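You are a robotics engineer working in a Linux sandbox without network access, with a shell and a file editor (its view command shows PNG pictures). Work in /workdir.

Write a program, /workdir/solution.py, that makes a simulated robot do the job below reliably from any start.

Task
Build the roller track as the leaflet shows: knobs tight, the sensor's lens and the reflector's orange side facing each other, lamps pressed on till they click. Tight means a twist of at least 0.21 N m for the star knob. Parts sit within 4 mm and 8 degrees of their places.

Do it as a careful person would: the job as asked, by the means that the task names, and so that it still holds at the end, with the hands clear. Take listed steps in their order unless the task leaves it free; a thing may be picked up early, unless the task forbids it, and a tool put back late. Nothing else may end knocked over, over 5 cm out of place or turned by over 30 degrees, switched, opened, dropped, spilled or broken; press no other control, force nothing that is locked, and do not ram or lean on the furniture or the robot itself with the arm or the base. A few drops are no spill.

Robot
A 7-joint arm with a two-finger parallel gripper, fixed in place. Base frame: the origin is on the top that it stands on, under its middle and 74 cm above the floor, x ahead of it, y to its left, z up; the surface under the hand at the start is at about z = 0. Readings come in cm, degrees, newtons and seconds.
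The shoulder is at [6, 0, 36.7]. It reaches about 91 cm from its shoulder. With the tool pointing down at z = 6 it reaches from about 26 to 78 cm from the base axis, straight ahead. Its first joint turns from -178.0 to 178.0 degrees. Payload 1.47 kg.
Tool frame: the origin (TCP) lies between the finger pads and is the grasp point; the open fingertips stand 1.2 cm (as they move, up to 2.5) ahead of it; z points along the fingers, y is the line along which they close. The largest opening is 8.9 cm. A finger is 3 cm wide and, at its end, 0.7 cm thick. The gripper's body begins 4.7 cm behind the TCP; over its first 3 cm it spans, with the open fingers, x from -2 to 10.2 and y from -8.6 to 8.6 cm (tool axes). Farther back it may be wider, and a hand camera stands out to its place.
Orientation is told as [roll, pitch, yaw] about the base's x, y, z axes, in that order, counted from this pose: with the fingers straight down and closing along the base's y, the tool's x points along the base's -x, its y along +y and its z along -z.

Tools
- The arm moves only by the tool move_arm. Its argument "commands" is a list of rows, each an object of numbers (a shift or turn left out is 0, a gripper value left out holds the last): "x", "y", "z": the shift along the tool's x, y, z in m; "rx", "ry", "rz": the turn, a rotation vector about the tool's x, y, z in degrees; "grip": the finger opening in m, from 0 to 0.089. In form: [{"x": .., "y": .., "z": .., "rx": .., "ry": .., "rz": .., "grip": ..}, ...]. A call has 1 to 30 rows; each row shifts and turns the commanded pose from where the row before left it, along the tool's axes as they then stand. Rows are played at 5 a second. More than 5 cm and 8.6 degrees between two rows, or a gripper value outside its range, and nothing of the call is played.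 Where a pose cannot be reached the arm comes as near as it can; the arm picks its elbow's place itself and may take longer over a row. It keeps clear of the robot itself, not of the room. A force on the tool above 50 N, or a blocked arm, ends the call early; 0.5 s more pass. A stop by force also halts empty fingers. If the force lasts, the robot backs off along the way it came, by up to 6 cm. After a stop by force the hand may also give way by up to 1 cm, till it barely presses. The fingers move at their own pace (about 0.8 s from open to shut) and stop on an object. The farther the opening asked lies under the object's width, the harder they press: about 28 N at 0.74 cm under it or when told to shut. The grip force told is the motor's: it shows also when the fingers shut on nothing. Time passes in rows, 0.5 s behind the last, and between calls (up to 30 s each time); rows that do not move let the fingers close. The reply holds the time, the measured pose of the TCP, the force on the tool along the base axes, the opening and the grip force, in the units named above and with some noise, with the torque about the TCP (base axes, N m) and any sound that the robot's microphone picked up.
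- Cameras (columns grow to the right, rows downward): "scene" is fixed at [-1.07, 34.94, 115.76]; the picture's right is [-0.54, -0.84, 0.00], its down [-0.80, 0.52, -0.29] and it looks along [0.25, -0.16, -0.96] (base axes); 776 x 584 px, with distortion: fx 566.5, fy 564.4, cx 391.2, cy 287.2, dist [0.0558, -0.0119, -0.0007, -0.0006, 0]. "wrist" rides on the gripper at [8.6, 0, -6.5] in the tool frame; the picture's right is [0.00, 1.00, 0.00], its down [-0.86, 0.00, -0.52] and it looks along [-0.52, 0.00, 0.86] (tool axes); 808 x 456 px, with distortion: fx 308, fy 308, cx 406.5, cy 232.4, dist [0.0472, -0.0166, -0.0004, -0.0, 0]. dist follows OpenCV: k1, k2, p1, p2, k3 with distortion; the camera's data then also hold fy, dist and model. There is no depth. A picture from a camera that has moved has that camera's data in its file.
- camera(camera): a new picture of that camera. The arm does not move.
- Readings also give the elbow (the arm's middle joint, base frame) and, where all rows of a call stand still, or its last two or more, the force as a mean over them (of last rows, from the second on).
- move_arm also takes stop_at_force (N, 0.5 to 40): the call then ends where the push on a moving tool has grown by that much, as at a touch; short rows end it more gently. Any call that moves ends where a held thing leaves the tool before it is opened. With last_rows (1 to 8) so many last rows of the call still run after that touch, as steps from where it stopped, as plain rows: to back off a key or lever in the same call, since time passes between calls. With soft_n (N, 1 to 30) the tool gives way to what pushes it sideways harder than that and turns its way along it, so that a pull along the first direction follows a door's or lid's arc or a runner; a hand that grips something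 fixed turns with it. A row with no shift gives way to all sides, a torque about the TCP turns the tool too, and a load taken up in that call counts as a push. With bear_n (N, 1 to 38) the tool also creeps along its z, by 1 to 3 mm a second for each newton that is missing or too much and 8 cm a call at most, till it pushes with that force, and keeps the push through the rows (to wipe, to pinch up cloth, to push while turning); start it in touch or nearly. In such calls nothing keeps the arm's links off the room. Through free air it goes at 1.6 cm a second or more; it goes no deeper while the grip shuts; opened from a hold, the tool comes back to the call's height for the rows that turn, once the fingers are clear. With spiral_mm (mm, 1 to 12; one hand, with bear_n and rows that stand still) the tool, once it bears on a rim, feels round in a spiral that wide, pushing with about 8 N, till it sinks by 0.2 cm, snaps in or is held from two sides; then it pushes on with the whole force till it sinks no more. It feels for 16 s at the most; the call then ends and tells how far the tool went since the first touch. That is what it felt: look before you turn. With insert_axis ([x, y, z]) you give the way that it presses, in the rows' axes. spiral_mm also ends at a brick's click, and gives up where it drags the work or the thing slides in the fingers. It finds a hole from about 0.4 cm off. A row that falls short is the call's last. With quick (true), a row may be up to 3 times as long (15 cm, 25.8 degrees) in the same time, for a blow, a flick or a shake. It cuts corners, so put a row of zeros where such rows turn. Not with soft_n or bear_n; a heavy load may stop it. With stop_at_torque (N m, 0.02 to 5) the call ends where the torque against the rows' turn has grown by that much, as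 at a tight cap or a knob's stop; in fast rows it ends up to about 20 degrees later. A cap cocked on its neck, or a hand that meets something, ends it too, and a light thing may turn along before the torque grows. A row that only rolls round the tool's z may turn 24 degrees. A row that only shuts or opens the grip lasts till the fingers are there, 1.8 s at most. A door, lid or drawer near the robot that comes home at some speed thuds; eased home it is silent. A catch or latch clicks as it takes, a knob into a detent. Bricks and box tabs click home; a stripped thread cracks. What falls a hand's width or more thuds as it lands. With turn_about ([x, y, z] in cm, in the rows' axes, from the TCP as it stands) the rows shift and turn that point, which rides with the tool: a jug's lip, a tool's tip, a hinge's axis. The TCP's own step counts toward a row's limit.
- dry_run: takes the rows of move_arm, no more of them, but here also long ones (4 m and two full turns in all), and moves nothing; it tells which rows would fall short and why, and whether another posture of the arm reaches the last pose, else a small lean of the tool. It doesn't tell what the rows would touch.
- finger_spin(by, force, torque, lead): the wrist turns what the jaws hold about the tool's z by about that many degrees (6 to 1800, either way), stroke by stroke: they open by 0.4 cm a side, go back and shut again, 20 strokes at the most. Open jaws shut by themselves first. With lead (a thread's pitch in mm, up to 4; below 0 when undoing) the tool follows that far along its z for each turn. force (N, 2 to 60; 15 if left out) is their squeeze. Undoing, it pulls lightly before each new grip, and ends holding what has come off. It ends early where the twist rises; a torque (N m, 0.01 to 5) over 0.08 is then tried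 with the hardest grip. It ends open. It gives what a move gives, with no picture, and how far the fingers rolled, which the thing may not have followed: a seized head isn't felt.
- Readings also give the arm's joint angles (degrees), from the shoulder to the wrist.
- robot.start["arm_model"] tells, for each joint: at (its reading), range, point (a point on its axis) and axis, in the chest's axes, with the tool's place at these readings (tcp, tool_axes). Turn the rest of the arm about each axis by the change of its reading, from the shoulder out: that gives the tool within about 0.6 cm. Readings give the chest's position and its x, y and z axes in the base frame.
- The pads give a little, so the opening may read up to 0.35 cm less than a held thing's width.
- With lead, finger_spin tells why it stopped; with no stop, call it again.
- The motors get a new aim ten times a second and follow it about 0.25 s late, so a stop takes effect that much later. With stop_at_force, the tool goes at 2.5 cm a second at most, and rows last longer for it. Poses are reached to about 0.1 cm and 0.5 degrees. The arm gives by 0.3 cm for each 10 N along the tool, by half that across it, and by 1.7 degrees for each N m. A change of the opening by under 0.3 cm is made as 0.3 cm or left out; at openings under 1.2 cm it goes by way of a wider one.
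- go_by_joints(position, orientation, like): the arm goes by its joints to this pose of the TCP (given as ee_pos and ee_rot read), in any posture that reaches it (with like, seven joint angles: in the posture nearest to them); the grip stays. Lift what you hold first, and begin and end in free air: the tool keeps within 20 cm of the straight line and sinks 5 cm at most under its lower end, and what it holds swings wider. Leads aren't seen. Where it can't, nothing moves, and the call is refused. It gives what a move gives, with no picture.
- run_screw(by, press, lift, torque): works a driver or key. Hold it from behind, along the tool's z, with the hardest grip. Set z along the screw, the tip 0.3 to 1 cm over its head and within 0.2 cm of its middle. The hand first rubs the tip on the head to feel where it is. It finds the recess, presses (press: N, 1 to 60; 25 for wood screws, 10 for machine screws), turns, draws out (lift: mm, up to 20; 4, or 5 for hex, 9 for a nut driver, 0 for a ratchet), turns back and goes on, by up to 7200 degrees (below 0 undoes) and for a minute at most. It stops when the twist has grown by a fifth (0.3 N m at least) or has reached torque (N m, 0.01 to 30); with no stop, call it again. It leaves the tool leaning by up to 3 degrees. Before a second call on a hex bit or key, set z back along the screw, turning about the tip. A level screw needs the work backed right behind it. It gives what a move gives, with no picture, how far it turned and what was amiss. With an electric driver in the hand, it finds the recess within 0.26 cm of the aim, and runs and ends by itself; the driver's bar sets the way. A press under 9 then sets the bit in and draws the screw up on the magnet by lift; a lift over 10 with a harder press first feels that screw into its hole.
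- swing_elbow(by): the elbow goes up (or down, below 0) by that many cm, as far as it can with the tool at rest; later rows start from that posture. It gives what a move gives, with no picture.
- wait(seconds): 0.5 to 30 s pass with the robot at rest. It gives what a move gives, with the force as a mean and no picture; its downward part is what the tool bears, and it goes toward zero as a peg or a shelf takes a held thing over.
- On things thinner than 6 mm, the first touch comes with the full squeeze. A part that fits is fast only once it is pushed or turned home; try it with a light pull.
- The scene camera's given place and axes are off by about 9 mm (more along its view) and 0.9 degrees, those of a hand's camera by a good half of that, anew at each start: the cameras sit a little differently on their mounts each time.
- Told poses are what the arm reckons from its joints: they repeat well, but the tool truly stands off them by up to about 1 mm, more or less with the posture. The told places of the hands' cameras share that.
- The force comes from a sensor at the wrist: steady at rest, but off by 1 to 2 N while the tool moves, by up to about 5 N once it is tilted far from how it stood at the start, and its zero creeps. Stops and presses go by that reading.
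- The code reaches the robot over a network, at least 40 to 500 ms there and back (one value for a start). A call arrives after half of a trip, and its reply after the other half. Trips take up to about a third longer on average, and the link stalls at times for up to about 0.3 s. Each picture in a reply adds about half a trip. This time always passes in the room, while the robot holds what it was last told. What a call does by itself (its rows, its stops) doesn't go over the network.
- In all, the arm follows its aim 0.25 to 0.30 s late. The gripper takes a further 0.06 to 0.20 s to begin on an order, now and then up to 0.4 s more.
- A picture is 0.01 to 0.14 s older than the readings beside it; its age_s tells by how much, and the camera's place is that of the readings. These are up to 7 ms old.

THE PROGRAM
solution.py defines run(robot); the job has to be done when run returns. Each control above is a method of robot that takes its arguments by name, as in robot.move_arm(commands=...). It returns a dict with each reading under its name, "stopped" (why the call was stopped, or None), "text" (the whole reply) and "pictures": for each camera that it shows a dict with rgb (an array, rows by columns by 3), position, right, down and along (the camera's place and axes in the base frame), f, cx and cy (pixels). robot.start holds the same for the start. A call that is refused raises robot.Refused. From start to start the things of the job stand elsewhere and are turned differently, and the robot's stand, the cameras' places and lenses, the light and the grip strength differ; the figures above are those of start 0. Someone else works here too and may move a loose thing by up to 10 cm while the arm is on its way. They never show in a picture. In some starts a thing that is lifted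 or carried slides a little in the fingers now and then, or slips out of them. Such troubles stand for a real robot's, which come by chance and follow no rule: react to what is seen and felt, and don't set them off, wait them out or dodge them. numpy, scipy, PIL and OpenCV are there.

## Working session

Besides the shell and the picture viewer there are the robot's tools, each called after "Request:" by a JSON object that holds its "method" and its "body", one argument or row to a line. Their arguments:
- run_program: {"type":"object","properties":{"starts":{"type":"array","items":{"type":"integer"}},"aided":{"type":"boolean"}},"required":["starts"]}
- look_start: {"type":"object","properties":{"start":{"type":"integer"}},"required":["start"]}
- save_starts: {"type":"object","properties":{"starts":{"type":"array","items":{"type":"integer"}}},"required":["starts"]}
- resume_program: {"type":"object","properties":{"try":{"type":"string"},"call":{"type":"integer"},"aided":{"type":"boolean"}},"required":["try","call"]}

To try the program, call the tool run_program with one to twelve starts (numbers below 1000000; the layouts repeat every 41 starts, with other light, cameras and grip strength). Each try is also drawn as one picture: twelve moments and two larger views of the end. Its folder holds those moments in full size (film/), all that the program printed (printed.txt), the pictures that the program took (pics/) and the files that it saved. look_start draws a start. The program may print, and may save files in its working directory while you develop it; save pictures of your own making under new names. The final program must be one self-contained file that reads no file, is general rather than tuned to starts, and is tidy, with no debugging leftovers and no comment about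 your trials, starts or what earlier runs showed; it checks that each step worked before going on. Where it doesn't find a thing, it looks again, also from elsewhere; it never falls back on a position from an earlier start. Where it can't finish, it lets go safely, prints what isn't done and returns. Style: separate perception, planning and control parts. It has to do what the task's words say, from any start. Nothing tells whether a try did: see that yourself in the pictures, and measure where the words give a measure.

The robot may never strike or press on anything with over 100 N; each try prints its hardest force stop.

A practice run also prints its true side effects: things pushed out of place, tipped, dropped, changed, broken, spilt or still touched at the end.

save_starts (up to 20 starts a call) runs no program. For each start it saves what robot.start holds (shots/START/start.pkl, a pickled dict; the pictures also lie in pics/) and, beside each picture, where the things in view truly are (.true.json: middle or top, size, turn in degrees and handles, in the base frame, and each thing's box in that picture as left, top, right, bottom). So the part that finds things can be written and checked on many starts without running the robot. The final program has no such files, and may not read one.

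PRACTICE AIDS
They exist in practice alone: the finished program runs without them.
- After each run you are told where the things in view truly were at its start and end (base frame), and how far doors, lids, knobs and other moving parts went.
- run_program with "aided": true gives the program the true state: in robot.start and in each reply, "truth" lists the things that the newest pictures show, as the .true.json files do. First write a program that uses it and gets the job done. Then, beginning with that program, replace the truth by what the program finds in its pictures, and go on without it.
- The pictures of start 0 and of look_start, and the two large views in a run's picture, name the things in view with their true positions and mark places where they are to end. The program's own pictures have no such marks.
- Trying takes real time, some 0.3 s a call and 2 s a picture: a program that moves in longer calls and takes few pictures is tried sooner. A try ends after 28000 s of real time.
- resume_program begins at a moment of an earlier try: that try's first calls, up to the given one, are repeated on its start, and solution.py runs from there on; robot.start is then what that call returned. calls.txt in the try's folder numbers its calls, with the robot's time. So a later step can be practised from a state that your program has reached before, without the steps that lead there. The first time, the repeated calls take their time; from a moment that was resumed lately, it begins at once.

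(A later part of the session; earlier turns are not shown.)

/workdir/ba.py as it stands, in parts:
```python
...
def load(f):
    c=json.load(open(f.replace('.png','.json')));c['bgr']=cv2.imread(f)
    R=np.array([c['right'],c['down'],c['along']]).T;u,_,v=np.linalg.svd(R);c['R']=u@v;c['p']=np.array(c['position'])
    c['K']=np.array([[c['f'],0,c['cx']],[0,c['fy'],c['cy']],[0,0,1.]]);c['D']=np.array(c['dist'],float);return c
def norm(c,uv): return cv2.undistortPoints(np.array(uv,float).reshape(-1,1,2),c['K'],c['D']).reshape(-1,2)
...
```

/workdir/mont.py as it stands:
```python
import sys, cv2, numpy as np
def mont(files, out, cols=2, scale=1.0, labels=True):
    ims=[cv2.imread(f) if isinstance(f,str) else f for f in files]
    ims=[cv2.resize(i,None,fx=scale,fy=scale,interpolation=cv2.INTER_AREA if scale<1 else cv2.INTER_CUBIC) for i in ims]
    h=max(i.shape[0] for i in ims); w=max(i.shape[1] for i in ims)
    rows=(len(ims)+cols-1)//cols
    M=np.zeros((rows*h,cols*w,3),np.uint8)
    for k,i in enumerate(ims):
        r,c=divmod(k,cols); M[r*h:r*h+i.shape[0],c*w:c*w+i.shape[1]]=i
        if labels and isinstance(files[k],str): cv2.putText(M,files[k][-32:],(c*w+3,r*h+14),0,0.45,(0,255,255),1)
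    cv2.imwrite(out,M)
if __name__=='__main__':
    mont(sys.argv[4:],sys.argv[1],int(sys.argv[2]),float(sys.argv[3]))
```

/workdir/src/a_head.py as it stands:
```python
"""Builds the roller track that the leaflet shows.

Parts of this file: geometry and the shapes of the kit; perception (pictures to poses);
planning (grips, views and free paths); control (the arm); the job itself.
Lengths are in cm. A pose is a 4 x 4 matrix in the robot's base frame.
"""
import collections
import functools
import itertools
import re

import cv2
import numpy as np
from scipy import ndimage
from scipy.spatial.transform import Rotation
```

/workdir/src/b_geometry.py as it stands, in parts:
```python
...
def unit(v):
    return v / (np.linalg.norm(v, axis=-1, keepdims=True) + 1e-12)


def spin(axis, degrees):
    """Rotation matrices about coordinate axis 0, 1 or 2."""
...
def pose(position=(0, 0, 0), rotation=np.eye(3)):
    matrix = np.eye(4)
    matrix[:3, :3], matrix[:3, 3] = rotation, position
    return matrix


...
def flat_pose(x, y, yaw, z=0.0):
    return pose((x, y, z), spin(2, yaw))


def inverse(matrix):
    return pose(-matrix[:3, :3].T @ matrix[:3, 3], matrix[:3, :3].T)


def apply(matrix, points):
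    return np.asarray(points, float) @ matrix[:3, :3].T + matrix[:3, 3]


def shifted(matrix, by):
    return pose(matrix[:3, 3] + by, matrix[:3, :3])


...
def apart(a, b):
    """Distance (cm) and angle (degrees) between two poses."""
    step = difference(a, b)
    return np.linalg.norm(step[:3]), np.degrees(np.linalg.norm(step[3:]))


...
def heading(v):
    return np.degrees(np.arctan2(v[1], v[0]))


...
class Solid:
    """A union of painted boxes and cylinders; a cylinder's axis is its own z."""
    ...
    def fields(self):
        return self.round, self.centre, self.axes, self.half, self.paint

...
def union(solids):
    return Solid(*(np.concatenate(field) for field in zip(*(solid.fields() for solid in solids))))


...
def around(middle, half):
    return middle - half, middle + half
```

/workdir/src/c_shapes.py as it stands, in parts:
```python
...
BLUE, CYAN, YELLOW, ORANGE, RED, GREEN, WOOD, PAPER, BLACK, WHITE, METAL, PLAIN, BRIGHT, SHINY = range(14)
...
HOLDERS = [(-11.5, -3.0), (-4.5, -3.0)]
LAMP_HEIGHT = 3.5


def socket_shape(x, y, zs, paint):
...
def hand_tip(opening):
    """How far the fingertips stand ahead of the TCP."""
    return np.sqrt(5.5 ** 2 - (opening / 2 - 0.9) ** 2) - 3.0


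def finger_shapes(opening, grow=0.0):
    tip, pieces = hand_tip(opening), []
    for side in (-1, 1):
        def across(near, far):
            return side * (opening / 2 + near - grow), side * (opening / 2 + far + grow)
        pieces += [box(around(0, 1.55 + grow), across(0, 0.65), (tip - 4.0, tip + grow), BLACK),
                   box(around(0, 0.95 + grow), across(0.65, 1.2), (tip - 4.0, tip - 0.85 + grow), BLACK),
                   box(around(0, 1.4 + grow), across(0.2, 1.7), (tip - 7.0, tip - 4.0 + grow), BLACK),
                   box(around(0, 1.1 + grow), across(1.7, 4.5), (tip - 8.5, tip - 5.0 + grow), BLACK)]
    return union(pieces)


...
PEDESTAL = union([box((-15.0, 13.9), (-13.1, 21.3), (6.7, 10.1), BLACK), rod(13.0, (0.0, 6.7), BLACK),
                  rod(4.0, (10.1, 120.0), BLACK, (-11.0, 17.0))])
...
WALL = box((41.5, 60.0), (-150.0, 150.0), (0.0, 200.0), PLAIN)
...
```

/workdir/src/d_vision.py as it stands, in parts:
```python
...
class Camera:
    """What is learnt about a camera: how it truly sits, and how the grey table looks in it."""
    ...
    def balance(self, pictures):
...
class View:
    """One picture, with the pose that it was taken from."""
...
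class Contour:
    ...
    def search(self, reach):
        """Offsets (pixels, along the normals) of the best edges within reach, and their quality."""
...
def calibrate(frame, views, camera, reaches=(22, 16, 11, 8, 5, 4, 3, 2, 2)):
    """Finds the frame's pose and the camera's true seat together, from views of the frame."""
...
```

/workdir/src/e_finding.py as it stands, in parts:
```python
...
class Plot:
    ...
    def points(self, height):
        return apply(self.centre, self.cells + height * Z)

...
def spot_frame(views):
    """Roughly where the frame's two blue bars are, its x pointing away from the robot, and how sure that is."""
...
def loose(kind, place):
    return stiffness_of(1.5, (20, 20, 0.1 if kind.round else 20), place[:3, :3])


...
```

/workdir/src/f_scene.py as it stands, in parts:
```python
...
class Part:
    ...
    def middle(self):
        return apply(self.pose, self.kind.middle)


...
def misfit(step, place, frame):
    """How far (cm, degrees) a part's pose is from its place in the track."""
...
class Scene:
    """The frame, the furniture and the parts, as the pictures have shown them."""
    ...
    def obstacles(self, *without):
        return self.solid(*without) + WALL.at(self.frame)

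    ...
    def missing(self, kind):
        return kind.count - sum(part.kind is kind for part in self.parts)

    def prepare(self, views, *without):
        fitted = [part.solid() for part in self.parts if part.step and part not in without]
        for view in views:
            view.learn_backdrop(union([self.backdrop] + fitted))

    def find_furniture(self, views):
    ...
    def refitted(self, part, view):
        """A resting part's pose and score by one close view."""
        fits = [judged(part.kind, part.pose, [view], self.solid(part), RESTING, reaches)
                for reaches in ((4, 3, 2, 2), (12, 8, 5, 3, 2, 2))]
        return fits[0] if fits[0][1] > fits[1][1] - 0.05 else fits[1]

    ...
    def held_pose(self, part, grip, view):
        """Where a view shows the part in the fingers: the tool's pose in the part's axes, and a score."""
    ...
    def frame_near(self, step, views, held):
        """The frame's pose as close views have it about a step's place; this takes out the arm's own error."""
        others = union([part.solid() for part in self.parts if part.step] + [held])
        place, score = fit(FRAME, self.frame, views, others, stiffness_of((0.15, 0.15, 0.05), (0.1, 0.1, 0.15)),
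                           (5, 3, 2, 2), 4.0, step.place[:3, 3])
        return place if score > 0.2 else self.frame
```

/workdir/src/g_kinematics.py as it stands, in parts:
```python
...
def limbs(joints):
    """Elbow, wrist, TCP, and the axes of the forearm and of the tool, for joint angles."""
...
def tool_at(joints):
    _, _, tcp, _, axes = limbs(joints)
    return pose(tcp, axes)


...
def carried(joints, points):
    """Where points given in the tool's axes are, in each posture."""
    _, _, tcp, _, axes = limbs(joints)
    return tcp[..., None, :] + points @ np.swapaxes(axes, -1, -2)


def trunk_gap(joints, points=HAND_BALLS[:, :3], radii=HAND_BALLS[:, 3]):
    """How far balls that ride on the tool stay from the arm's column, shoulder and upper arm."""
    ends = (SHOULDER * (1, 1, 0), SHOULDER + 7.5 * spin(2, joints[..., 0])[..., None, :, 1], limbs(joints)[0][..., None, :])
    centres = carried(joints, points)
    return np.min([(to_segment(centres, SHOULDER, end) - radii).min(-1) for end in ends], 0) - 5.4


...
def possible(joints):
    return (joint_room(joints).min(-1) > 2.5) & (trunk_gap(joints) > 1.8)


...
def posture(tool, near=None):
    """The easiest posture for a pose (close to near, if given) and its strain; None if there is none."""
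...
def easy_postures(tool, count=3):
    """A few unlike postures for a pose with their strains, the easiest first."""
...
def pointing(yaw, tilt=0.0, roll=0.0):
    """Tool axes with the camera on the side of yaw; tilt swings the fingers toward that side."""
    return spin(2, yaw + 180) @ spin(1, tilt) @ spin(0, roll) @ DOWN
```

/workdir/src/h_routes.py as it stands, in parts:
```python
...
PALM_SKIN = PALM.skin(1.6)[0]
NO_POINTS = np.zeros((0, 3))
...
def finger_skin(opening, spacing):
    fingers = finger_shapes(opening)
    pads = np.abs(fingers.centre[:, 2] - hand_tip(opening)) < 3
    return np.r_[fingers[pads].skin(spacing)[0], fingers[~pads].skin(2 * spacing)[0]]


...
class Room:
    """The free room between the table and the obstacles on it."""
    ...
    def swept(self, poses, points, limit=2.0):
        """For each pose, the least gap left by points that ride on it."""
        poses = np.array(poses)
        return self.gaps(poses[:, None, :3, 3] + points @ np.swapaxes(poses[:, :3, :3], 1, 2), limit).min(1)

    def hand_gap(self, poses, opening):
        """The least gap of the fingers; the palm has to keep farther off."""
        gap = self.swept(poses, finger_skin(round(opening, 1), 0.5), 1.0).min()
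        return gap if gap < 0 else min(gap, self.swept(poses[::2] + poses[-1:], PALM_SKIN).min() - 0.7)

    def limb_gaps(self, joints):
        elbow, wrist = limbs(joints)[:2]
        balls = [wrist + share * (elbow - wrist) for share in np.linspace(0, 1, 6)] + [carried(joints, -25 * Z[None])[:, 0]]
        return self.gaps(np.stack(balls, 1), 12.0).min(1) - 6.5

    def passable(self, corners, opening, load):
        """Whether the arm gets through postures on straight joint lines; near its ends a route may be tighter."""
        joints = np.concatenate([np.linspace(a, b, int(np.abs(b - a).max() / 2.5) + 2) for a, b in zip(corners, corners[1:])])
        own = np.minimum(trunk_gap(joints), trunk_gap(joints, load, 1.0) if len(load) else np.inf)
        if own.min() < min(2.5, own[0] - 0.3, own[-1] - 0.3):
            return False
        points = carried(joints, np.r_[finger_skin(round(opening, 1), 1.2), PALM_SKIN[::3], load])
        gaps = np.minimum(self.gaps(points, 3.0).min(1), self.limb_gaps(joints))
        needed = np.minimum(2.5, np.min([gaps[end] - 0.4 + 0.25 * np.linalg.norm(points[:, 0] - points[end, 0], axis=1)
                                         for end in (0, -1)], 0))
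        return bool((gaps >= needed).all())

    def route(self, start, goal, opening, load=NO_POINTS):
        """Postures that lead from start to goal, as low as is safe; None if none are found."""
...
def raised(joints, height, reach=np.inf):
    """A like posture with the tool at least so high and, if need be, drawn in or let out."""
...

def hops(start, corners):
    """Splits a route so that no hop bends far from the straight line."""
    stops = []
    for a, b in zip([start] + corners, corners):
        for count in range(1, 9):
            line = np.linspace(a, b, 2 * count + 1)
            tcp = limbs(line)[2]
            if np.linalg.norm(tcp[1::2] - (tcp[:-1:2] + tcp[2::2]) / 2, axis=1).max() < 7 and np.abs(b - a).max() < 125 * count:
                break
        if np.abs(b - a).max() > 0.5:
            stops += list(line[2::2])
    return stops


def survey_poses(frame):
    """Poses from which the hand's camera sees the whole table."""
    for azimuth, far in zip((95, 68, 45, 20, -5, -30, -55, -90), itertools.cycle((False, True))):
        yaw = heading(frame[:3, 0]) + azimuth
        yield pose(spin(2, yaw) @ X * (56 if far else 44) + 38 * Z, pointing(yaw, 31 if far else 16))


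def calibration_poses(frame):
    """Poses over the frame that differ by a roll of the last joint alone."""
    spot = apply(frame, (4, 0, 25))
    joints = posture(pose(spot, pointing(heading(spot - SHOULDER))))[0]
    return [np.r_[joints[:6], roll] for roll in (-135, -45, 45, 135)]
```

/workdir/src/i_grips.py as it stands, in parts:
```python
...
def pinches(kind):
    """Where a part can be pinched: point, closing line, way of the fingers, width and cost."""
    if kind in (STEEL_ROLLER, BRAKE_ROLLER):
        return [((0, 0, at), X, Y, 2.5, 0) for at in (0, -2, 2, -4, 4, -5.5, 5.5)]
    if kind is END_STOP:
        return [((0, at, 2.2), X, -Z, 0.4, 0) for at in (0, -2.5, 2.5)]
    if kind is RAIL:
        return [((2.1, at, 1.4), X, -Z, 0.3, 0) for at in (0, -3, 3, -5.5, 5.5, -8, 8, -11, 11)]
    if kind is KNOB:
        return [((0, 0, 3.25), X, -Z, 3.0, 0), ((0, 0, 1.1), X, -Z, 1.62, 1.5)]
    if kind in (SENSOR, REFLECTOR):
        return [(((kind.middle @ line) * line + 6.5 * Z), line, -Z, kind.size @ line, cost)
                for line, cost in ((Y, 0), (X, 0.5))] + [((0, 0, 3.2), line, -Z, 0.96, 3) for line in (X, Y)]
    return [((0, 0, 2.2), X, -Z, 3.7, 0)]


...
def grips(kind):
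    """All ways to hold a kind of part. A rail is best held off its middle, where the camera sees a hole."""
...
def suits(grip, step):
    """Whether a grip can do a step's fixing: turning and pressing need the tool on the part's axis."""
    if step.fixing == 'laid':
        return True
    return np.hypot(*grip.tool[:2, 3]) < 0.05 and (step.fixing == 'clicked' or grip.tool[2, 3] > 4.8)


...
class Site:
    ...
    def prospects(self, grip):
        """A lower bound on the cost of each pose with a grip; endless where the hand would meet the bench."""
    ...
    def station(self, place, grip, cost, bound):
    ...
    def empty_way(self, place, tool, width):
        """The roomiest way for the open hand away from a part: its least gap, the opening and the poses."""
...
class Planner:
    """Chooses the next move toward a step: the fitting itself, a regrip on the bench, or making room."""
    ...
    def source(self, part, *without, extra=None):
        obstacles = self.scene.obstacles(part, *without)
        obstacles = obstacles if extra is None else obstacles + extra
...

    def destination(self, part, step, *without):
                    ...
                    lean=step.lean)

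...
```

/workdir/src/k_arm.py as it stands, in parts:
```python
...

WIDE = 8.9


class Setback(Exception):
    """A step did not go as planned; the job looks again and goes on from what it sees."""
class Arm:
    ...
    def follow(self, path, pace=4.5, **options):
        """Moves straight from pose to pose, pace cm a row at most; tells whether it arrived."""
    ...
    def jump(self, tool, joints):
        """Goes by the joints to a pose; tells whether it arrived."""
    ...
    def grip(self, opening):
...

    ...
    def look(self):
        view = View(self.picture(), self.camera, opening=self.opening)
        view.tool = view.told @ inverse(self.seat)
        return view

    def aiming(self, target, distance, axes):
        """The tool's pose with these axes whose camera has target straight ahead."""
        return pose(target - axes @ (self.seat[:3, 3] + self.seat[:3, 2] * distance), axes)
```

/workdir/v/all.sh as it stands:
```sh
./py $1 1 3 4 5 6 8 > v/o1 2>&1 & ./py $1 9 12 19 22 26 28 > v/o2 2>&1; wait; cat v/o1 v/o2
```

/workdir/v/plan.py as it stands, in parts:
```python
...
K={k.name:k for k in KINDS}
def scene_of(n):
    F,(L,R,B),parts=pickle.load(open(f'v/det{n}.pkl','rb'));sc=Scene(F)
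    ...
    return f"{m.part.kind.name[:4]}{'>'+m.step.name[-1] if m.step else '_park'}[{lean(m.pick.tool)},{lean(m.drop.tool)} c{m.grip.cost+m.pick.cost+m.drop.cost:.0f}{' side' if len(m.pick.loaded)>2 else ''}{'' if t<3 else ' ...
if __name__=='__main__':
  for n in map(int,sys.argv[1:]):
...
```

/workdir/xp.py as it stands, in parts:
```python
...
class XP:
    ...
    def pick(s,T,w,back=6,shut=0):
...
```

```bash
cd /workdir && cat >> v/plan.py <<'EOF'
EOF
sed -i 's/^            if m.step: break/            if m.step: break\n            if k==1: pickle.dump(([(p.kind.name,p.pose,p.step and STEPS.index(p.step)) for p in sc.parts],STEPS.index(st)),open(f"v\/st{n}.pkl","wb"))/; s/^            if not m: out.append/            if not m: pickle.dump(([(p.kind.name,p.pose,p.step and STEPS.index(p.step)) for p in sc.parts],STEPS.index(st)),open(f"v\/st{n}.pkl","wb"));out.append/' v/plan.py
sed -i 's/^        if Room(sc.obstacles()).route(q,m.pick.empty_joints,m.pick.opening) is None: s+=.!NOROUTE1./&;RT.append((sc.obstacles().fields(),q,m.pick.empty_joints,m.pick.opening,NO_POINTS))/; s/is None: s+=.!NOROUTE2./&;RT.append((sc.obstacles(m.part).fields(),m.pick.loaded_joints,m.drop.loaded_joints,m.grip.width,apply(inverse(m.grip.tool),m.part.kind.points[::4])))/; s/^K={/RT=[];K={/' v/plan.py
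echo "    pickle.dump(RT,open(f'v/rt{sys.argv[1]}.pkl','wb'))" >> v/plan.py
(./py v/plan.py 1 4 5 6 > v/o1 & ./py v/plan.py 8 19 26 28 > v/o2; wait)
cat > v/why.py <<'EOF'
from v.plan import *
def state(n):
    sc=scene_of(n);ps,i=pickle.load(open(f'v/st{n}.pkl','rb'));sc.parts=[Part(K[a],P,.8) for a,P,s in ps]
    for p,(a,P,s) in zip(sc.parts,ps): p.step=None if s is None else STEPS[s]
    return sc,STEPS[i]
def why(site,gs):
    r=collections.Counter()
    for g in gs:
        pr=site.prospects(g)
        for i in np.argsort(pr)[:60]:
            if pr[i]==np.inf: break
            T=site.places[i]@g.tool
            if site.room.hand_gap([T],g.width)<.05: r['gap']+=1;continue
            if not easy_postures(T): r['ik']+=1;continue
            if site.empty_way(site.places[i],T,g.width)[0]<.05: r['way']+=1;continue
            r['ok' if site.station(site.places[i],g,0,99) else 'rest']+=1
    return dict(r)
if __name__=='__main__':
  for n in (5,26,4,6,28):
    sc,st=state(n);pl=Planner(sc);print(n,st.name)
    for p in sc.loose(st.kind):
        gs=[g for g in grips(p.kind) if suits(g,st)];src=pl.source(p)
        print('  ',apply(inverse(sc.frame),p.middle()),p.pose[:3,2],'ways',len(src.ways),'src',why(src,grips(p.kind)),'dst',why(pl.destination(p,st),gs))
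EOF
./py v/why.py
```

```text
5 near guide rail
   [16.79 -0.59  1.18] [ 0. -0.  1.] ways 5 src {'gap': 350} dst {'gap': 27, 'ok': 281, 'way': 56, 'rest': 4}
26 near guide rail
   [16.13  0.56  1.19] [0. 0. 1.] ways 5 src {'gap': 350} dst {'gap': 27, 'ok': 282, 'way': 56, 'rest': 3}
4 star knob 4
   [  4.54 -17.71   1.47] [ 0.45 -0.89 -0.  ] ways 0 src {'gap': 387} dst {'ok': 36}
6 star knob 4
   [  5.99 -18.57   1.48] [ 0.07 -1.   -0.  ] ways 1 src {'gap': 387} dst {'ok': 30, 'ik': 6}
28 sensor
   [-15.21 -21.07   0.98] [-1.   -0.09 -0.  ] ways 5 src {'gap': 61} dst {'gap': 13, 'ik': 77, 'ok': 115, 'rest': 19}
```

```bash
cd /workdir && python3 - <<'EOF'
s=open('/workdir/src/h_routes.py').read()
old=s[s.index("def survey_poses("):s.index("def calibration_poses(")]
new='''def survey_poses(frame, turn=0):
    """Poses from which the hand's camera sees the whole bench."""
    for azimuth, far in zip((100, 80, 60, 42, 22, 8, -10, -28, -45, -62, -80, -100), itertools.cycle((False, True))):
        yaw = heading(frame[:3, 0]) + azimuth + turn
        yield pose(spin(2, yaw) @ X * (56 if far else 40) + 38 * Z, pointing(yaw, 28 if far else 16))


'''
s=s.replace(old,new)
s+='''

def viewing_postures(spot, seat, room, start, turn=0):
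    """Postures from which the hand's camera sees a spot from above and from all sides that it can."""
    outward, found = heading(spot - SHOULDER) + turn, []
    sides = [[(outward + side + more, tilt) for more, tilt in ((0, 0), (-25, 0), (25, 0), (0, 12))] for side in (-80, 0, 80)]
    above = [(outward + more, tilt) for tilt in (31, 18) for more in (0, -50, 50)]
    behind = [(outward + more, tilt) for tilt in (58, 48) for more in (0, -30, 30)]
    for choices in [above, *sides, behind]:
        for distance, (yaw, tilt) in itertools.product((25, 32, 40), choices):
            axes = pointing(yaw, tilt)
            tool = pose(spot - axes @ (seat[:3, 3] + seat[:3, 2] * distance), axes)
            if room.swept([tool], np.r_[finger_skin(WIDE, 1.2), PALM_SKIN], 4.0)[0] > 3.5:
                joints, effort = posture(tool, found[-1] if found else start)
                if effort < 12 and room.limb_gaps(joints[None])[0] > 3:
                    found.append(joints)
                    break
    return found
'''
open('/workdir/src/h_routes.py','w').write(s)
s=open('/workdir/src/k_arm.py').read()
s=s.replace("WIDE = 8.9\n\n\n","")
s=s[:s.index("\n    def aiming(")]
s=s.replace("        return view\n","        return view\n")
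open('/workdir/src/k_arm.py','w').write(s)
s=open('/workdir/src/c_shapes.py').read()
s=s.replace("LAMP_HEIGHT = 3.5\n","LAMP_HEIGHT = 3.5\nWIDE = 8.9\n");open('/workdir/src/c_shapes.py','w').write(s)
EOF
cat > solution.py <<'EOF'
import sys
sys.path.insert(0,'/workdir')
from dev import *
def run(robot):
    a=Arm(robot);F=flat_pose(32.5,13.98,0)
    # frame's far bar, outer top edge at X=11.3, z=6.2; probe at Y=15 with closing axis along X
    def go(T):
        assert a.follow([T]),a.reply['text']
    for op in (1.4,4.8):
        a.grip(op)
        for off in (0.4,0.9,1.4,1.9,2.4,2.9,3.4,3.9,4.4,4.9):
            T=F@pose((-7.8+op/2+off,7.5,11),pointing(90))
            T=F@pose((7.8-op/2-off,-7.3,10.5),pointing(90))
            go(T if a.tool[2,3]<12 else shifted(T,10*Z));go(T)
            a.follow([shifted(T,-7.7*Z)],0.3,stop_at_force=7)
            l=inverse(F)@a.tool;w=a.opening
            print('op',w,'edge at finger offset',round(7.8-l[0,3]-w/2,2),'behind tip',round(6.2-l[2,3]+hand_tip(w),2),a.stopped is not None,a.force)
            go(shifted(a.aim,(10.5-a.aim[2,3])*Z))
EOF
cat > v/rt.py <<'EOF'
from dev import *
for f in ('v/rt1.pkl','v/rt8.pkl'):
  for ob,a,b,op,load in pickle.load(open(f,'rb')):
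    room=Room(Solid(*ob));o=[]
    for q in (a,b):
        r=raised(q,32);o.append((room.passable([q,r],op,load),round(float(trunk_gap(q)),1),round(float(trunk_gap(q,load,1.0)),1) if len(load) else None))
    print(a.round().astype(int),b.round().astype(int),tool_at(a)[:3,3].round(),tool_at(b)[:3,3].round(),len(load),o)
EOF
./py v/rt.py | sed 's/np.float64//g' | cut -c1-220
```

```text
[-30  12  -1 141   0  26 -32] [ 110   36 -115  158 -135  -48 -134] [ 41. -21.  12.] [25.  5. 18.] 254 [(True, 28.3, 17.4), (True, 7.2, 9.0)]
[ 110   36 -115  158 -135  -48 -134] [  84   22   24  139 -114   46  150] [25.  5. 18.] [-0. 47. 12.] 0 [(True, 7.2, None), (False, 22.8, None)]
[ -77   43    2   99   53   66 -138] [-23  51   0  75  -2  94  -2] [ 35. -47.  12.] [ 50. -20.  13.] 39 [(True, 32.9, 47.2), (False, 30.9, 36.1)]
[ 36   4  -1 139   0  37 -56] [  16   17  -54  169  131   60 -167] [40. 24. 18.] [ 34. -13.   9.] 0 [(True, 29.5, None), (False, 7.6, None)]
[  21    9  -49  161  136   44 -162] [-16  47   0  83  -4  90  -4] [ 41. -12.  12.] [ 50. -14.  13.] 39 [(True, 11.7, 30.4), (False, 31.6, 36.9)]
[ 40   9  -2 127   0  43   8] [-28  59  -1  65 -25  77 -26] [42. 29. 21.] [ 54. -37.  11.] 0 [(True, 31.7, None), (False, 33.3, None)]
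[  1  -8   2 148   1  40   3] [ 84  49  44 104 -64  84 -21] [42.  2. 21.] [-7. 46. 10.] 0 [(True, 26.1, None), (True, 33.2, None)]
[-19   3   1 155   0  22 -16] [104  25  -1 121   1  34  12] [ 39. -11.  12.] [-5. 49. 12.] 254 [(True, 24.0, 8.4), (False, 31.4, 22.0)]
[103  29   0 115   0  36  12] [ 119   35 -109  155 -134  -48 -119] [-5. 51. 12.] [25. 10. 18.] 254 [(False, 31.6, 22.0), (False, 9.3, 8.8)]
[-21  10   1 144   0  25 -20] [  15   17  -50  167  138   57 -166] [ 43. -14.  12.] [ 35. -14.   9.] 0 [(True, 27.6, None), (False, 8.0, None)]
[-60   6  -2 141   0  34   5] [ 164   19 -128  151 -158  -43   18] [ 25. -36.  16.] [20. 15. 21.] 79 [(True, 28.9, 33.5), (True, 7.8, 12.7)]
[ 164   19 -128  151 -158  -43   18] [-62  58  -1  69  19  90  22] [20. 15. 21.] [ 37. -43.  10.] 0 [(True, 7.8, None), (True, 31.8, None)]
[-20  14  -1 139   1  27 -24] [ 29   0   1 143   0  36 -60] [ 46. -15.  12.] [40. 20. 18.] 254 [(False, 29.0, 13.6), (True, 27.6, 27.8)]
[-31  12   0 142   0  26 -32] [ 110   36 -115  159 -135  -48 -134] [ 41. -21.  12.] [25.  5. 18.] 254 [(True, 28.3, 17.5), (True, 7.0, 8.8)]
[-30  12  -1 141   0  26 -32] [ 110   36 -115  158 -135  -48 -134] [ 41. -21.  12.] [25.  5. 18.] 254 [(True, 28.3, 17.4), (True, 7.2, 9.0)]
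[ 110   36 -115  158 -135  -48 -134] [ -2  21   1 126   6  42 -69] [25.  5. 18.] [50.  0. 12.] 0 [(True, 7.2, None), (True, 31.7, None)]
[ -67   45   10  121 -105  -45   21] [-23  51   0  75  -2  94  -2] [ 47. -20.  12.] [ 50. -20.  13.] 39 [(True, 20.1, 38.0), (False, 30.9, 36.1)]
[ 58 -23  -3 162  -2  42   7] [-28  61  -4  59 -21  93 -34] [23. 24. 21.] [ 49. -36.  14.] 0 [(True, 19.0, None), (False, 31.2, None)]
[-28  61  -4  59 -21  93 -34] [-47  35   0 152 -43 -55  -6] [ 49. -36.  14.] [ 47. -19.  13.] 39 [(False, 31.2, 37.6), (True, 16.5, 38.8)]
```

Request:
{"method": "run_program", "body": {
  "starts": [0]
}}

```text
start 0: the program ran to its end; ended at 159 s after 83 calls; force stops 0; side effects: none; picture: runs/019_start0/film.png
truly, at the start (base frame, cm): steel roller middle [21.5, 42.9, 1.2], turned 27.0 degrees; steel roller middle [32.1, 51.7, 2.4], turned -5.0 degrees; steel roller middle [40.5, 51.0, 2.4], turned -5.0 degrees; steel roller middle [44.7, 50.6, 2.4], turned -5.0 degrees; steel roller middle [53.0, 49.8, 2.4], turned -5.0 degrees; steel roller middle [57.2, 49.5, 2.4], turned -5.0 degrees; brake roller middle [36.3, 51.3, 2.4], turned -5.0 degrees; brake roller middle [48.8, 50.2, 2.4], turned -5.0 degrees; end stop middle [60.6, 49.2, 4.3], turned -5.0 degrees; guide rail middle [35.5, -11.7, 1.2], turned 0.0 degrees; guide rail middle [34.1, -18.2, 1.2], turned 1.0 degrees; parcel sensor middle [20.2, -33.4, 5.2], turned -61.0 degrees; reflector middle [28.4, -28.3, 5.2], turned 174.0 degrees; star knob middle [38.9, -31.0, 2.7], turned -119.0 degrees; star knob middle [14.6, -25.6, 2.7], turned 64.0 degrees; star knob middle [57.5, -13.9, 1.5], turned -133.0 degrees
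truly, at the end (base frame, cm): steel roller middle [21.5, 42.9, 1.2], turned 27.0 degrees; steel roller middle [32.1, 51.7, 2.4], turned -5.0 degrees; steel roller middle [40.5, 51.0, 2.4], turned -5.0 degrees; steel roller middle [44.7, 50.6, 2.4], turned -5.0 degrees; steel roller middle [53.0, 49.8, 2.4], turned -5.0 degrees; steel roller middle [57.2, 49.5, 2.4], turned -5.0 degrees; brake roller middle [36.3, 51.3, 2.4], turned -5.0 degrees; brake roller middle [48.8, 50.2, 2.4], turned -5.0 degrees; end stop middle [60.6, 49.2, 4.3], turned -5.0 degrees; guide rail middle [35.5, -11.7, 1.2], turned 0.0 degrees; guide rail middle [34.1, -18.2, 1.2], turned 1.0 degrees; parcel sensor middle [20.2, -33.4, 5.2], turned -61.0 degrees; reflector middle [28.4, -28.3, 5.2], turned 174.0 degrees; star knob middle [57.5, -13.9, 1.5], turned -133.0 degrees; star knob middle [49.0, -2.6, 1.5], turned 2.0 degrees; signal lamp middle [25.8, -41.2, 2.1], turned 73.0 degrees
op 1.35 edge at finger offset 0.35 behind tip -0.0 True [-0.9  0.3  1.7]
op 1.35 edge at finger offset 0.92 behind tip 0.8 True [0.3 0.4 0.4]
op 1.32 edge at finger offset 1.53 behind tip 4.0 True [-1.7  0.6  1. ]
op 1.35 edge at finger offset 1.94 behind tip 4.45 True [-0.1  0.6  1.6]
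op 1.35 edge at finger offset 2.37 behind tip 4.87 True [-0.2  0.   0.5]
op 1.35 edge at finger offset 2.92 behind tip 5.43 True [-0.4  0.6  1.5]
op 1.35 edge at finger offset 3.42 behind tip 5.68 True [-0.1  0.3  0.4]
op 1.35 edge at finger offset 3.94 behind tip 5.88 True [-0.1  0.2  0.9]
op 1.35 edge at finger offset 4.4 behind tip 5.99 False [ 0.   0.5 -0.1]
op 1.35 edge at finger offset 4.92 behind tip 6.08 False [ 0.2  0.  -0.2]
op 4.75 edge at finger offset 0.35 behind tip 0.04 True [-0.9 -0.5  1.7]
op 4.75 edge at finger offset 0.92 behind tip 0.79 True [0.1 0.5 0.1]
op 4.75 edge at finger offset 1.53 behind tip 3.16 True [-1.   0.1 -0.1]
op 4.75 edge at finger offset 1.92 behind tip 4.41 True [-0.4  0.   0. ]
op 4.75 edge at finger offset 2.45 behind tip 4.92 True [-0.2  0.3  0. ]
op 4.75 edge at finger offset 2.9 behind tip 5.44 True [-1.5 -0.3  3.9]
op 4.75 edge at finger offset 3.42 behind tip 5.81 False [-1.  -0.5  2.9]
op 4.75 edge at finger offset 3.93 behind tip 5.87 False [0.  0.3 0.1]
op 4.75 edge at finger offset 4.39 behind tip 5.87 False [-0.1  0.6  0.1]
op 4.75 edge at finger offset 4.92 behind tip 5.91 False [-0.2  0.4 -0.1]
```

```bash
cd /workdir && python3 - <<'EOF'
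s=open('/workdir/src/c_shapes.py').read()
old=s[s.index("def finger_shapes("):s.index("PALM = ")]
new='''def finger_shapes(opening, grow=0.0):
    """Each finger is a stair of blocks: half width, reach out from the pad's face, and distance behind the tip."""
    tip = hand_tip(opening)
    stair = ((1.55, 0, 0.65, 0, 4.0), (0.95, 0.65, 1.2, 0.8, 4.0), (1.4, 0.2, 1.65, 3.3, 7.0), (1.1, 1.65, 2.3, 4.3, 8.5),
             (1.1, 2.3, 3.0, 4.95, 8.5), (1.1, 3.0, 4.8, 5.6, 8.5))
    return union([box(around(0, half + grow), (side * (opening / 2 + near - grow), side * (opening / 2 + far + grow)),
                      (tip - end, tip - start + grow), BLACK) for half, near, far, start, end in stair for side in (-1, 1)])


'''
s=s.replace(old,new);open('/workdir/src/c_shapes.py','w').write(s)
s=open('/workdir/src/i_grips.py').read()
s=s.replace("return [((2.1, at, 1.4), X, -Z, 0.3, 0) for at in (0, -3, 3, -5.5, 5.5, -8, 8, -11, 11)]",
"""return [((2.1, at, height), X, -Z, 0.3, cost) for at in (0, -3, 3, -5.5, 5.5, -8, 8, -11, 11)
                for height, cost in ((1.4, 0), (1.8, 1.5))]""")
open('/workdir/src/i_grips.py','w').write(s)
s=open('/workdir/src/a_head.py').read()
s=s.replace("from scipy.spatial","from scipy.sparse.csgraph import dijkstra\nfrom scipy.spatial");open('/workdir/src/a_head.py','w').write(s)
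s=open('/workdir/src/h_routes.py').read()
old=s[s.index("    def passable("):s.index("def hops(")]
new='''    def leeway(self, joints, opening, load):
        """For each posture: the least gap to the things about, and to the arm itself."""
        own = np.minimum(trunk_gap(joints), trunk_gap(joints, load, 1.0) if len(load) else np.inf)
        points = carried(joints, np.r_[finger_skin(round(opening, 1), 1.2), PALM_SKIN[::3], load])
        return np.minimum(self.gaps(points, 3.0).min(1), self.limb_gaps(joints)), own

    def route(self, start, goal, opening, load=NO_POINTS):
        """Postures that lead from start to goal on straight joint lines, as low as is safe; None if none are found."""
        ends = np.array([start, goal])
        end_gaps, end_own = self.leeway(ends, opening, load)

        def free(joints):
            """Near its ends a route may be tighter than elsewhere."""
            gaps, own = self.leeway(joints, opening, load)
            away = np.linalg.norm(limbs(joints)[2][:, None] - limbs(ends)[2], axis=2)
            return ((gaps >= np.minimum(2.5, (end_gaps - 0.4 + 0.15 * away).min(1)))
                    & (own >= min(2.5, end_own.min() - 0.3)))

        @functools.lru_cache(maxsize=None)
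        def passable(i, j):
            line = np.linspace(nodes[i], nodes[j], int(np.abs(nodes[i] - nodes[j]).max() / 2) + 2)
            return free(line[::5]).all() and free(line).all()

        nodes, chance = ends, np.random.default_rng(0)
        for attempt in range(5):
            lengths = leg_lengths(nodes)
            for _ in range(250):
                before, path = dijkstra(lengths, indices=0, return_predecessors=True)[1], [1]
                while path[0] > 0:
                    path.insert(0, before[path[0]])
                if path[0] < 0:
                    break
                blocked = next((leg for leg in zip(path, path[1:]) if not passable(*sorted(leg))), None)
                if blocked is None:
                    return list(nodes[path[1:]])
                lengths[blocked] = lengths[blocked[::-1]] = np.inf
            more = waypoints(start, goal) if attempt == 0 else (
                nodes[chance.integers(len(nodes), size=(60, 2))].mean(1) + chance.normal(0, 22, (60, 7)))
            nodes = np.r_[nodes, more[possible(more) & free(more)]]
        return None


def leg_lengths(nodes):
    """The cost of going from each posture to each other: the tool's way, the joints' turn and a stop."""
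    tcp, middle = limbs(nodes)[2], limbs((nodes[:, None] + nodes) / 2)[2]
    way = np.linalg.norm(middle - tcp, axis=2)
    return way + way.T + np.abs(nodes[:, None] - nodes).max(2) / 8 + 6


def waypoints(start, goal):
    """Postures above the ends of a route, drawn in or let out, and between them."""
    found = []
    for joints, height, pull in itertools.product((start, goal), (14, 20, 27, 36), (0, 0.6)):
        tool = tool_at(joints)
        out = tool[:3, 3] * (1, 1, 0)
        near = posture(shifted(tool, Z * max(3, height - tool[2, 3]) + pull * (44 * unit(out) - out)), joints)[0]
        found.append(joints if near is None else near)
    found = np.array(found)
    return np.r_[found, (found[:8] + found[8:]) / 2]


'''
s=s.replace(old,new);open('/workdir/src/h_routes.py','w').write(s)
EOF
timeout 570 bash v/all.sh v/plan.py | sed 's/star_park\[[3456][01],[3456]0 c[0-9]*\] //g'
```

```text
1 red _park[0,0 c1] star_park[10,0 c6] (8s)| brak>7[2,0 c1 side] star_park[8,10 c1] sens>r[50,40 c14] 20s
3 star_park[0,0 c3] (2s)| gree_park[50,40 c10] 10s
4 guid_park[0,0 c2 9s] star_park[0,0 c1] (13s)| stee>1[0,0 c4 4s] stee>2[0,0 c4 6s] star_park[50,40 c10 4s] star_park[50,40 c12 4s] **NONE star knob 4 4s 43s
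5 guid_park[0,0 c4 side] sens_park[0,0 c1] star_park[30,0 c10] (9s)| star_park[0,0 c1] 19s
6 star_park[0,0 c1] guid_park[0,0 c2 6s] (14s)| brak>7[20,0 c6 side] star_park[10,0 c2] **NONE star knob 4 1s 27s
8 (1s)| guid>l[12,12 c10] gree_park[40,50 c9] red _park[40,50 c9] 12s
9 stee_park[10,0 c1 side] (4s)| refl>r[46,40 c10] 15s
12 guid_park[0,0 c1 side] stee_park[0,0 c1] star_park[0,0 c6] (11s)| stee>5[12,12 c7] guid>l[0,0 c2 13s] star_park[30,60 c12 55s] star_park[0,0 c1] 89s
19 stee_park[0,0 c1] (20s)| end _park[0,0 c0 5s] sens_park[41,50 c12] 34s
22 red _park[0,0 c1] star_park[0,0 c1] (3s)| stee>1[0,0 c4 4s] star_park[10,0 c2] star_park[10,0 c1] 16s
26 guid_park[0,0 c8 side] star_park[10,0 c8] star_park[36,20 c14] (12s)| guid>l[12,12 c10 side] star_park[30,0 c10] 23s
28 (13s)| stee>5[0,0 c4 3s] star_park[14,10 c4] star_park[36,60 c17] **NONE sensor 6s 31s
```

```bash
cd /workdir && cat > src/m_job.py <<'EOF'


# ======================================================================================
# Control: looking, taking, fitting
# ======================================================================================

UNSEEN = union([box((-45, 45), (-70, 70), (0, 14), PLAIN), box((24, 60), (-90, 90), (0, 28), PLAIN), WALL])


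class Worker:
    """Carries out looks and moves, and checks each of them."""

    def __init__(self, robot):
        self.arm = Arm(robot)
        self.scene = self.planner = None
        self.held = self.grip = None

    def travel(self, goal, obstacles=None):
        """Goes to a posture on a free route, with whatever the hand holds."""
        arm = self.arm
        room = Room(self.scene.obstacles(self.held) if obstacles is None else obstacles)
        load = apply(inverse(self.grip.tool), self.held.kind.points[::3]) if self.held else NO_POINTS
        for _ in range(3):
            corners = room.route(arm.joints, goal, arm.opening, load)
            if corners is None:
                break
            if all(self.hop(joints) for joints in hops(arm.joints, corners)):
                return
        raise Setback('the arm did not get through')

    def hop(self, joints):
        arrived = self.arm.jump(tool_at(joints), joints)
        self.check_hold()
        return arrived

    def check_hold(self):
        if self.held and self.arm.opening < 0.5 * self.grip.width:
            raise Setback(f'the {self.held.kind.name} slipped out of the fingers')

    def views_from(self, postures_, obstacles=None):
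        views = []
        self.arm.grip(WIDE)
        for joints in postures_:
            with contextlib.suppress(Setback):
                self.travel(joints, obstacles)
                views.append(self.arm.look())
        return views

    def survey_views(self, frame, turn=0):
        return self.views_from([posture(tool)[0] for tool in survey_poses(frame, turn)], UNSEEN.at(frame) + PEDESTAL)

    def views_of(self, spot, turn=0):
        room = Room(self.scene.obstacles())
        return self.views_from(viewing_postures(spot, self.arm.seat, room, self.arm.joints, turn))

    def get_bearings(self, start_pictures):
        """Finds the frame, learns how the hand's camera sits, and takes stock of the bench."""
        overhead = View(start_pictures['scene'], Camera())
        overhead.camera.balance([overhead.rgb])
        frame, score = spot_frame([overhead])
        frame = frame if score > 0.2 else flat_pose(35, 0, 0)
        for attempt in range(4):
            views = self.survey_views(frame, 7 * attempt)
            self.arm.camera.balance([view.rgb for view in views])
            rough, (frame, _) = frame, spot_frame(views)
            if apart(rough, frame)[1] < 15:
                views += self.views_from(calibration_poses(frame), UNSEEN.at(frame) + PEDESTAL)
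                frame, score = calibrate(frame, views, self.arm.camera)
                if score > 0.5:
                    self.scene = Scene(frame)
                    self.planner = Planner(self.scene)
                    return self.take_stock(views)
        raise Setback('the frame was not found')

    def take_stock(self, views):
        """Finds the furniture and all loose parts anew; looks closer at those that are in doubt."""
        scene = self.scene
        scene.find_furniture(views)
        scene.search(views, scene.loose())
        for part in scene.loose():
            if part in scene.parts and (part.score < SURE or not part.front_known):
                self.look_again([part], part.middle(), older=views)

    def look_again(self, parts, spot, older=(), turn=0):
        """Looks about a spot from several sides, to find some parts anew and any that are missing."""
        views = self.views_of(spot, turn)
        scene = self.scene
        scene.search(views + list(older), parts, spot)
        if any(scene.missing(part.kind) for part in parts):
            scene.search(views + list(older), [], spot, (0, -9, 9, -20, 20))

    def approach(self, move):
        """Brings the open fingers about a part, checking by sight on the way; gives the correction to the plan."""
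        arm, scene, part = self.arm, self.scene, move.part
        arm.grip(move.pick.opening)
        self.travel(move.pick.empty_joints)
        planned, view = part.pose, arm.look()
        scene.prepare([view])
        part.pose, score = scene.refitted(part, view)
        far, turn = apart(planned @ pose(part.kind.middle), part.pose @ pose(part.kind.middle))
        strays = scene.strays(view, part)
        if not part.trusted and (score < 0.35 or far > 0.6 or turn > 8):
            part.pose, strays = planned, strays + [part]
        if strays:
            raise Setback(f'the {strays[0].kind.name} is not where it was', strays)
        correction = part.pose @ inverse(planned)
        if not arm.follow([correction @ tool for tool in move.pick.empty[::-1]], 0.6, stop_at_force=10):
            self.planner.failures.append(move.pick.tool)
            raise Setback(f'the fingers did not get to the {part.kind.name}', [part])
        return correction

    def take(self, move):
        arm, part, grip = self.arm, move.part, move.grip
        correction = self.approach(move)
        arm.grip(0)
        if not grip.width - max(0.25, 0.15 * grip.width) < arm.opening < grip.width + 0.3 or arm.opening < 0.12:
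            self.planner.failures.append(move.pick.tool)
            arm.grip(move.pick.opening)
            raise Setback(f'the fingers did not close on the {part.kind.name}', [part])
        self.held, self.grip = part, grip
        lifted = arm.follow([correction @ tool for tool in move.pick.loaded[1:]], 0.6, stop_at_force=15)
        self.check_hold()
        if not lifted:
            self.planner.failures.append(move.pick.tool)
            arm.follow([correction @ move.pick.tool], 0.3, stop_at_force=8)
            self.let_go(move.pick.opening)
            raise Setback(f'the {part.kind.name} is caught', [part])

    def let_go(self, opening):
        self.held.pose = self.arm.tool @ inverse(self.grip.tool)
        self.held = None
        self.arm.grip(opening)

    def sight(self):
        """Looks at the part in the fingers and corrects the grip; gives the view."""
        view = self.arm.look()
        tool, score = self.scene.held_pose(self.held, self.grip, view)
        if score > 0.2:
            point = apply(tool @ inverse(self.grip.tool), self.grip.point)
            self.grip = self.grip._replace(tool=tool, point=point)
        return view

    def line_up(self, move):
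        """Brings the held part just over its place, correcting by sight; gives the tool's pose for that place."""
        arm, scene, step, views = self.arm, self.scene, move.step, []
        for height in (HOVER - 3, (step.entry if step else 0) + 1.0, None):
            views.append(self.sight())
            place = move.drop.place
            if step:
                held = self.held.kind.shape.at(arm.tool @ inverse(self.grip.tool))
                place = scene.frame_near(step, views[-1:], held) @ inverse(scene.frame) @ place
            tool = place @ self.grip.tool
            there = arm.follow([shifted(tool, Z * (height or (step.entry if step else 0) + 0.8))], 0.6, stop_at_force=10)
            self.check_hold()
            if not there:
                self.planner.failures.append(move.drop.tool)
                raise Setback(f'the {self.held.kind.name} did not get to its place')
        return tool

    def lower(self, tool):
        """Lowers the held part till it bears; gives how far it then is above its place."""
        self.arm.follow([shifted(tool, -0.5 * Z)], 0.15, stop_at_force=7)
        self.check_hold()
        return self.arm.tool[2, 3] - tool[2, 3]

    def press(self, force, spiral):
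        """Presses straight down, feeling for the way in."""
        self.arm.press(force, spiral)
        self.check_hold()

    def fix(self, step, tool):
        """Lays, screws or clicks the held part into its place; tells whether that worked."""
        arm, above = self.arm, self.lower(tool)
        if step.fixing == 'screwed':
            return above < step.entry + 0.3 and self.screw_down()
        if step.fixing == 'clicked':
            self.press(25, 3)
            return 'snap' in arm.reply['text'] or 'click' in arm.reply['text']
        if above > 0.3:
            self.press(10, 4)
        return arm.tool[2, 3] - tool[2, 3] < 0.3

    def screw_down(self):
        self.held.pose = self.arm.tool @ inverse(self.grip.tool)
        self.held = None
        return any(self.arm.screw(1080, KNOB_TORQUE, KNOB_LEAD) for _ in range(4))

    def deliver(self, move):
        """Carries the held part to the bench or into the track, lets go and checks by sight."""
        arm, part, step = self.arm, self.held, move.step
        self.travel(move.drop.loaded_joints)
        for _ in range(3):
            tool = self.line_up(move)
            done = self.fix(step, tool) if step else self.lower(tool) < 0.6
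            if done or not self.held:
                break
            arm.follow([shifted(arm.aim, Z * (move.drop.loaded[-1][2, 3] - arm.aim[2, 3]))], 0.6, stop_at_force=20)
            self.check_hold()
        else:
            self.planner.failures.append(move.drop.tool)
            raise Setback(f'the {part.kind.name} does not go in')
        self.held = None
        part.pose, part.trusted = tool @ inverse(self.grip.tool), False
        arm.grip(move.drop.opening)
        away = arm.aim @ inverse(move.drop.tool)
        arm.follow([away @ tool for tool in move.drop.empty[1:]], 0.8, stop_at_force=10)
        self.verify(part, step, done)

    def verify(self, part, step, done):
        scene, view = self.scene, self.arm.look()
        scene.prepare([view])
        place, score = scene.refitted(part, view)
        far, turn = misfit(step, place, scene.frame) if step else (0, 0)
        if not done or score < 0.3 or far > 0.35 or turn > 6:
            raise Setback(f'the {part.kind.name} does not sit as it should', [part])
        part.pose, part.score, part.step = place, max(score, SURE), step

    def carry_out(self, move):
        self.take(move)
        self.deliver(move)
EOF
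cat >> src/k_arm.py <<'EOF'

    def press(self, force, spiral):
        down = (-self.aim[2, :3]).tolist()
        self.take(self.robot.move_arm(commands=[{}, {}], bear_n=force, spiral_mm=spiral, insert_axis=down))

    def screw(self, by, torque, lead):
        """Turns what the fingers hold; tells whether the torque was reached."""
        self.take(self.robot.finger_spin(by=by, force=20, torque=torque, lead=lead))
        return 'rose to the torque' in self.reply['text']
EOF
sed -i 's/^import functools/import contextlib\nimport functools/' src/a_head.py
sed -i 's/^WIDE = 8.9/KNOB_TORQUE, KNOB_LEAD = 0.3, 1.25\nWIDE = 8.9/' src/c_shapes.py
grep -rh "finger_spin\|rose to" runs/01[0-7]*/printed.txt | sort | uniq -c | sort -rn | head -5 | cut -c1-600
```

```text
      1 spin [-0.04  0.15 -0.92  0.73 -0.01 30.54] F [0.2 0.8 0. ] M [-0.11, 0.03, 0.01] w 4.52 0.1 mean force: [0.14, 0.7, -0.11] | fingers rolled: 747.0 | strokes: 7 | stopped: the twist at the wrist rose to the torque asked for t 441.7
      1 spin [-0.01  0.18 -0.93  0.44 -0.1  28.55] F [0.1 0.7 0. ] M [-0.09, 0.02, 0.0] w 4.46 0.0 mean force: [0.2, 0.58, 0.07] | fingers rolled: 0.0 | strokes: 2 | stopped: the twist at the wrist rose to the torque asked for t 453.4
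```

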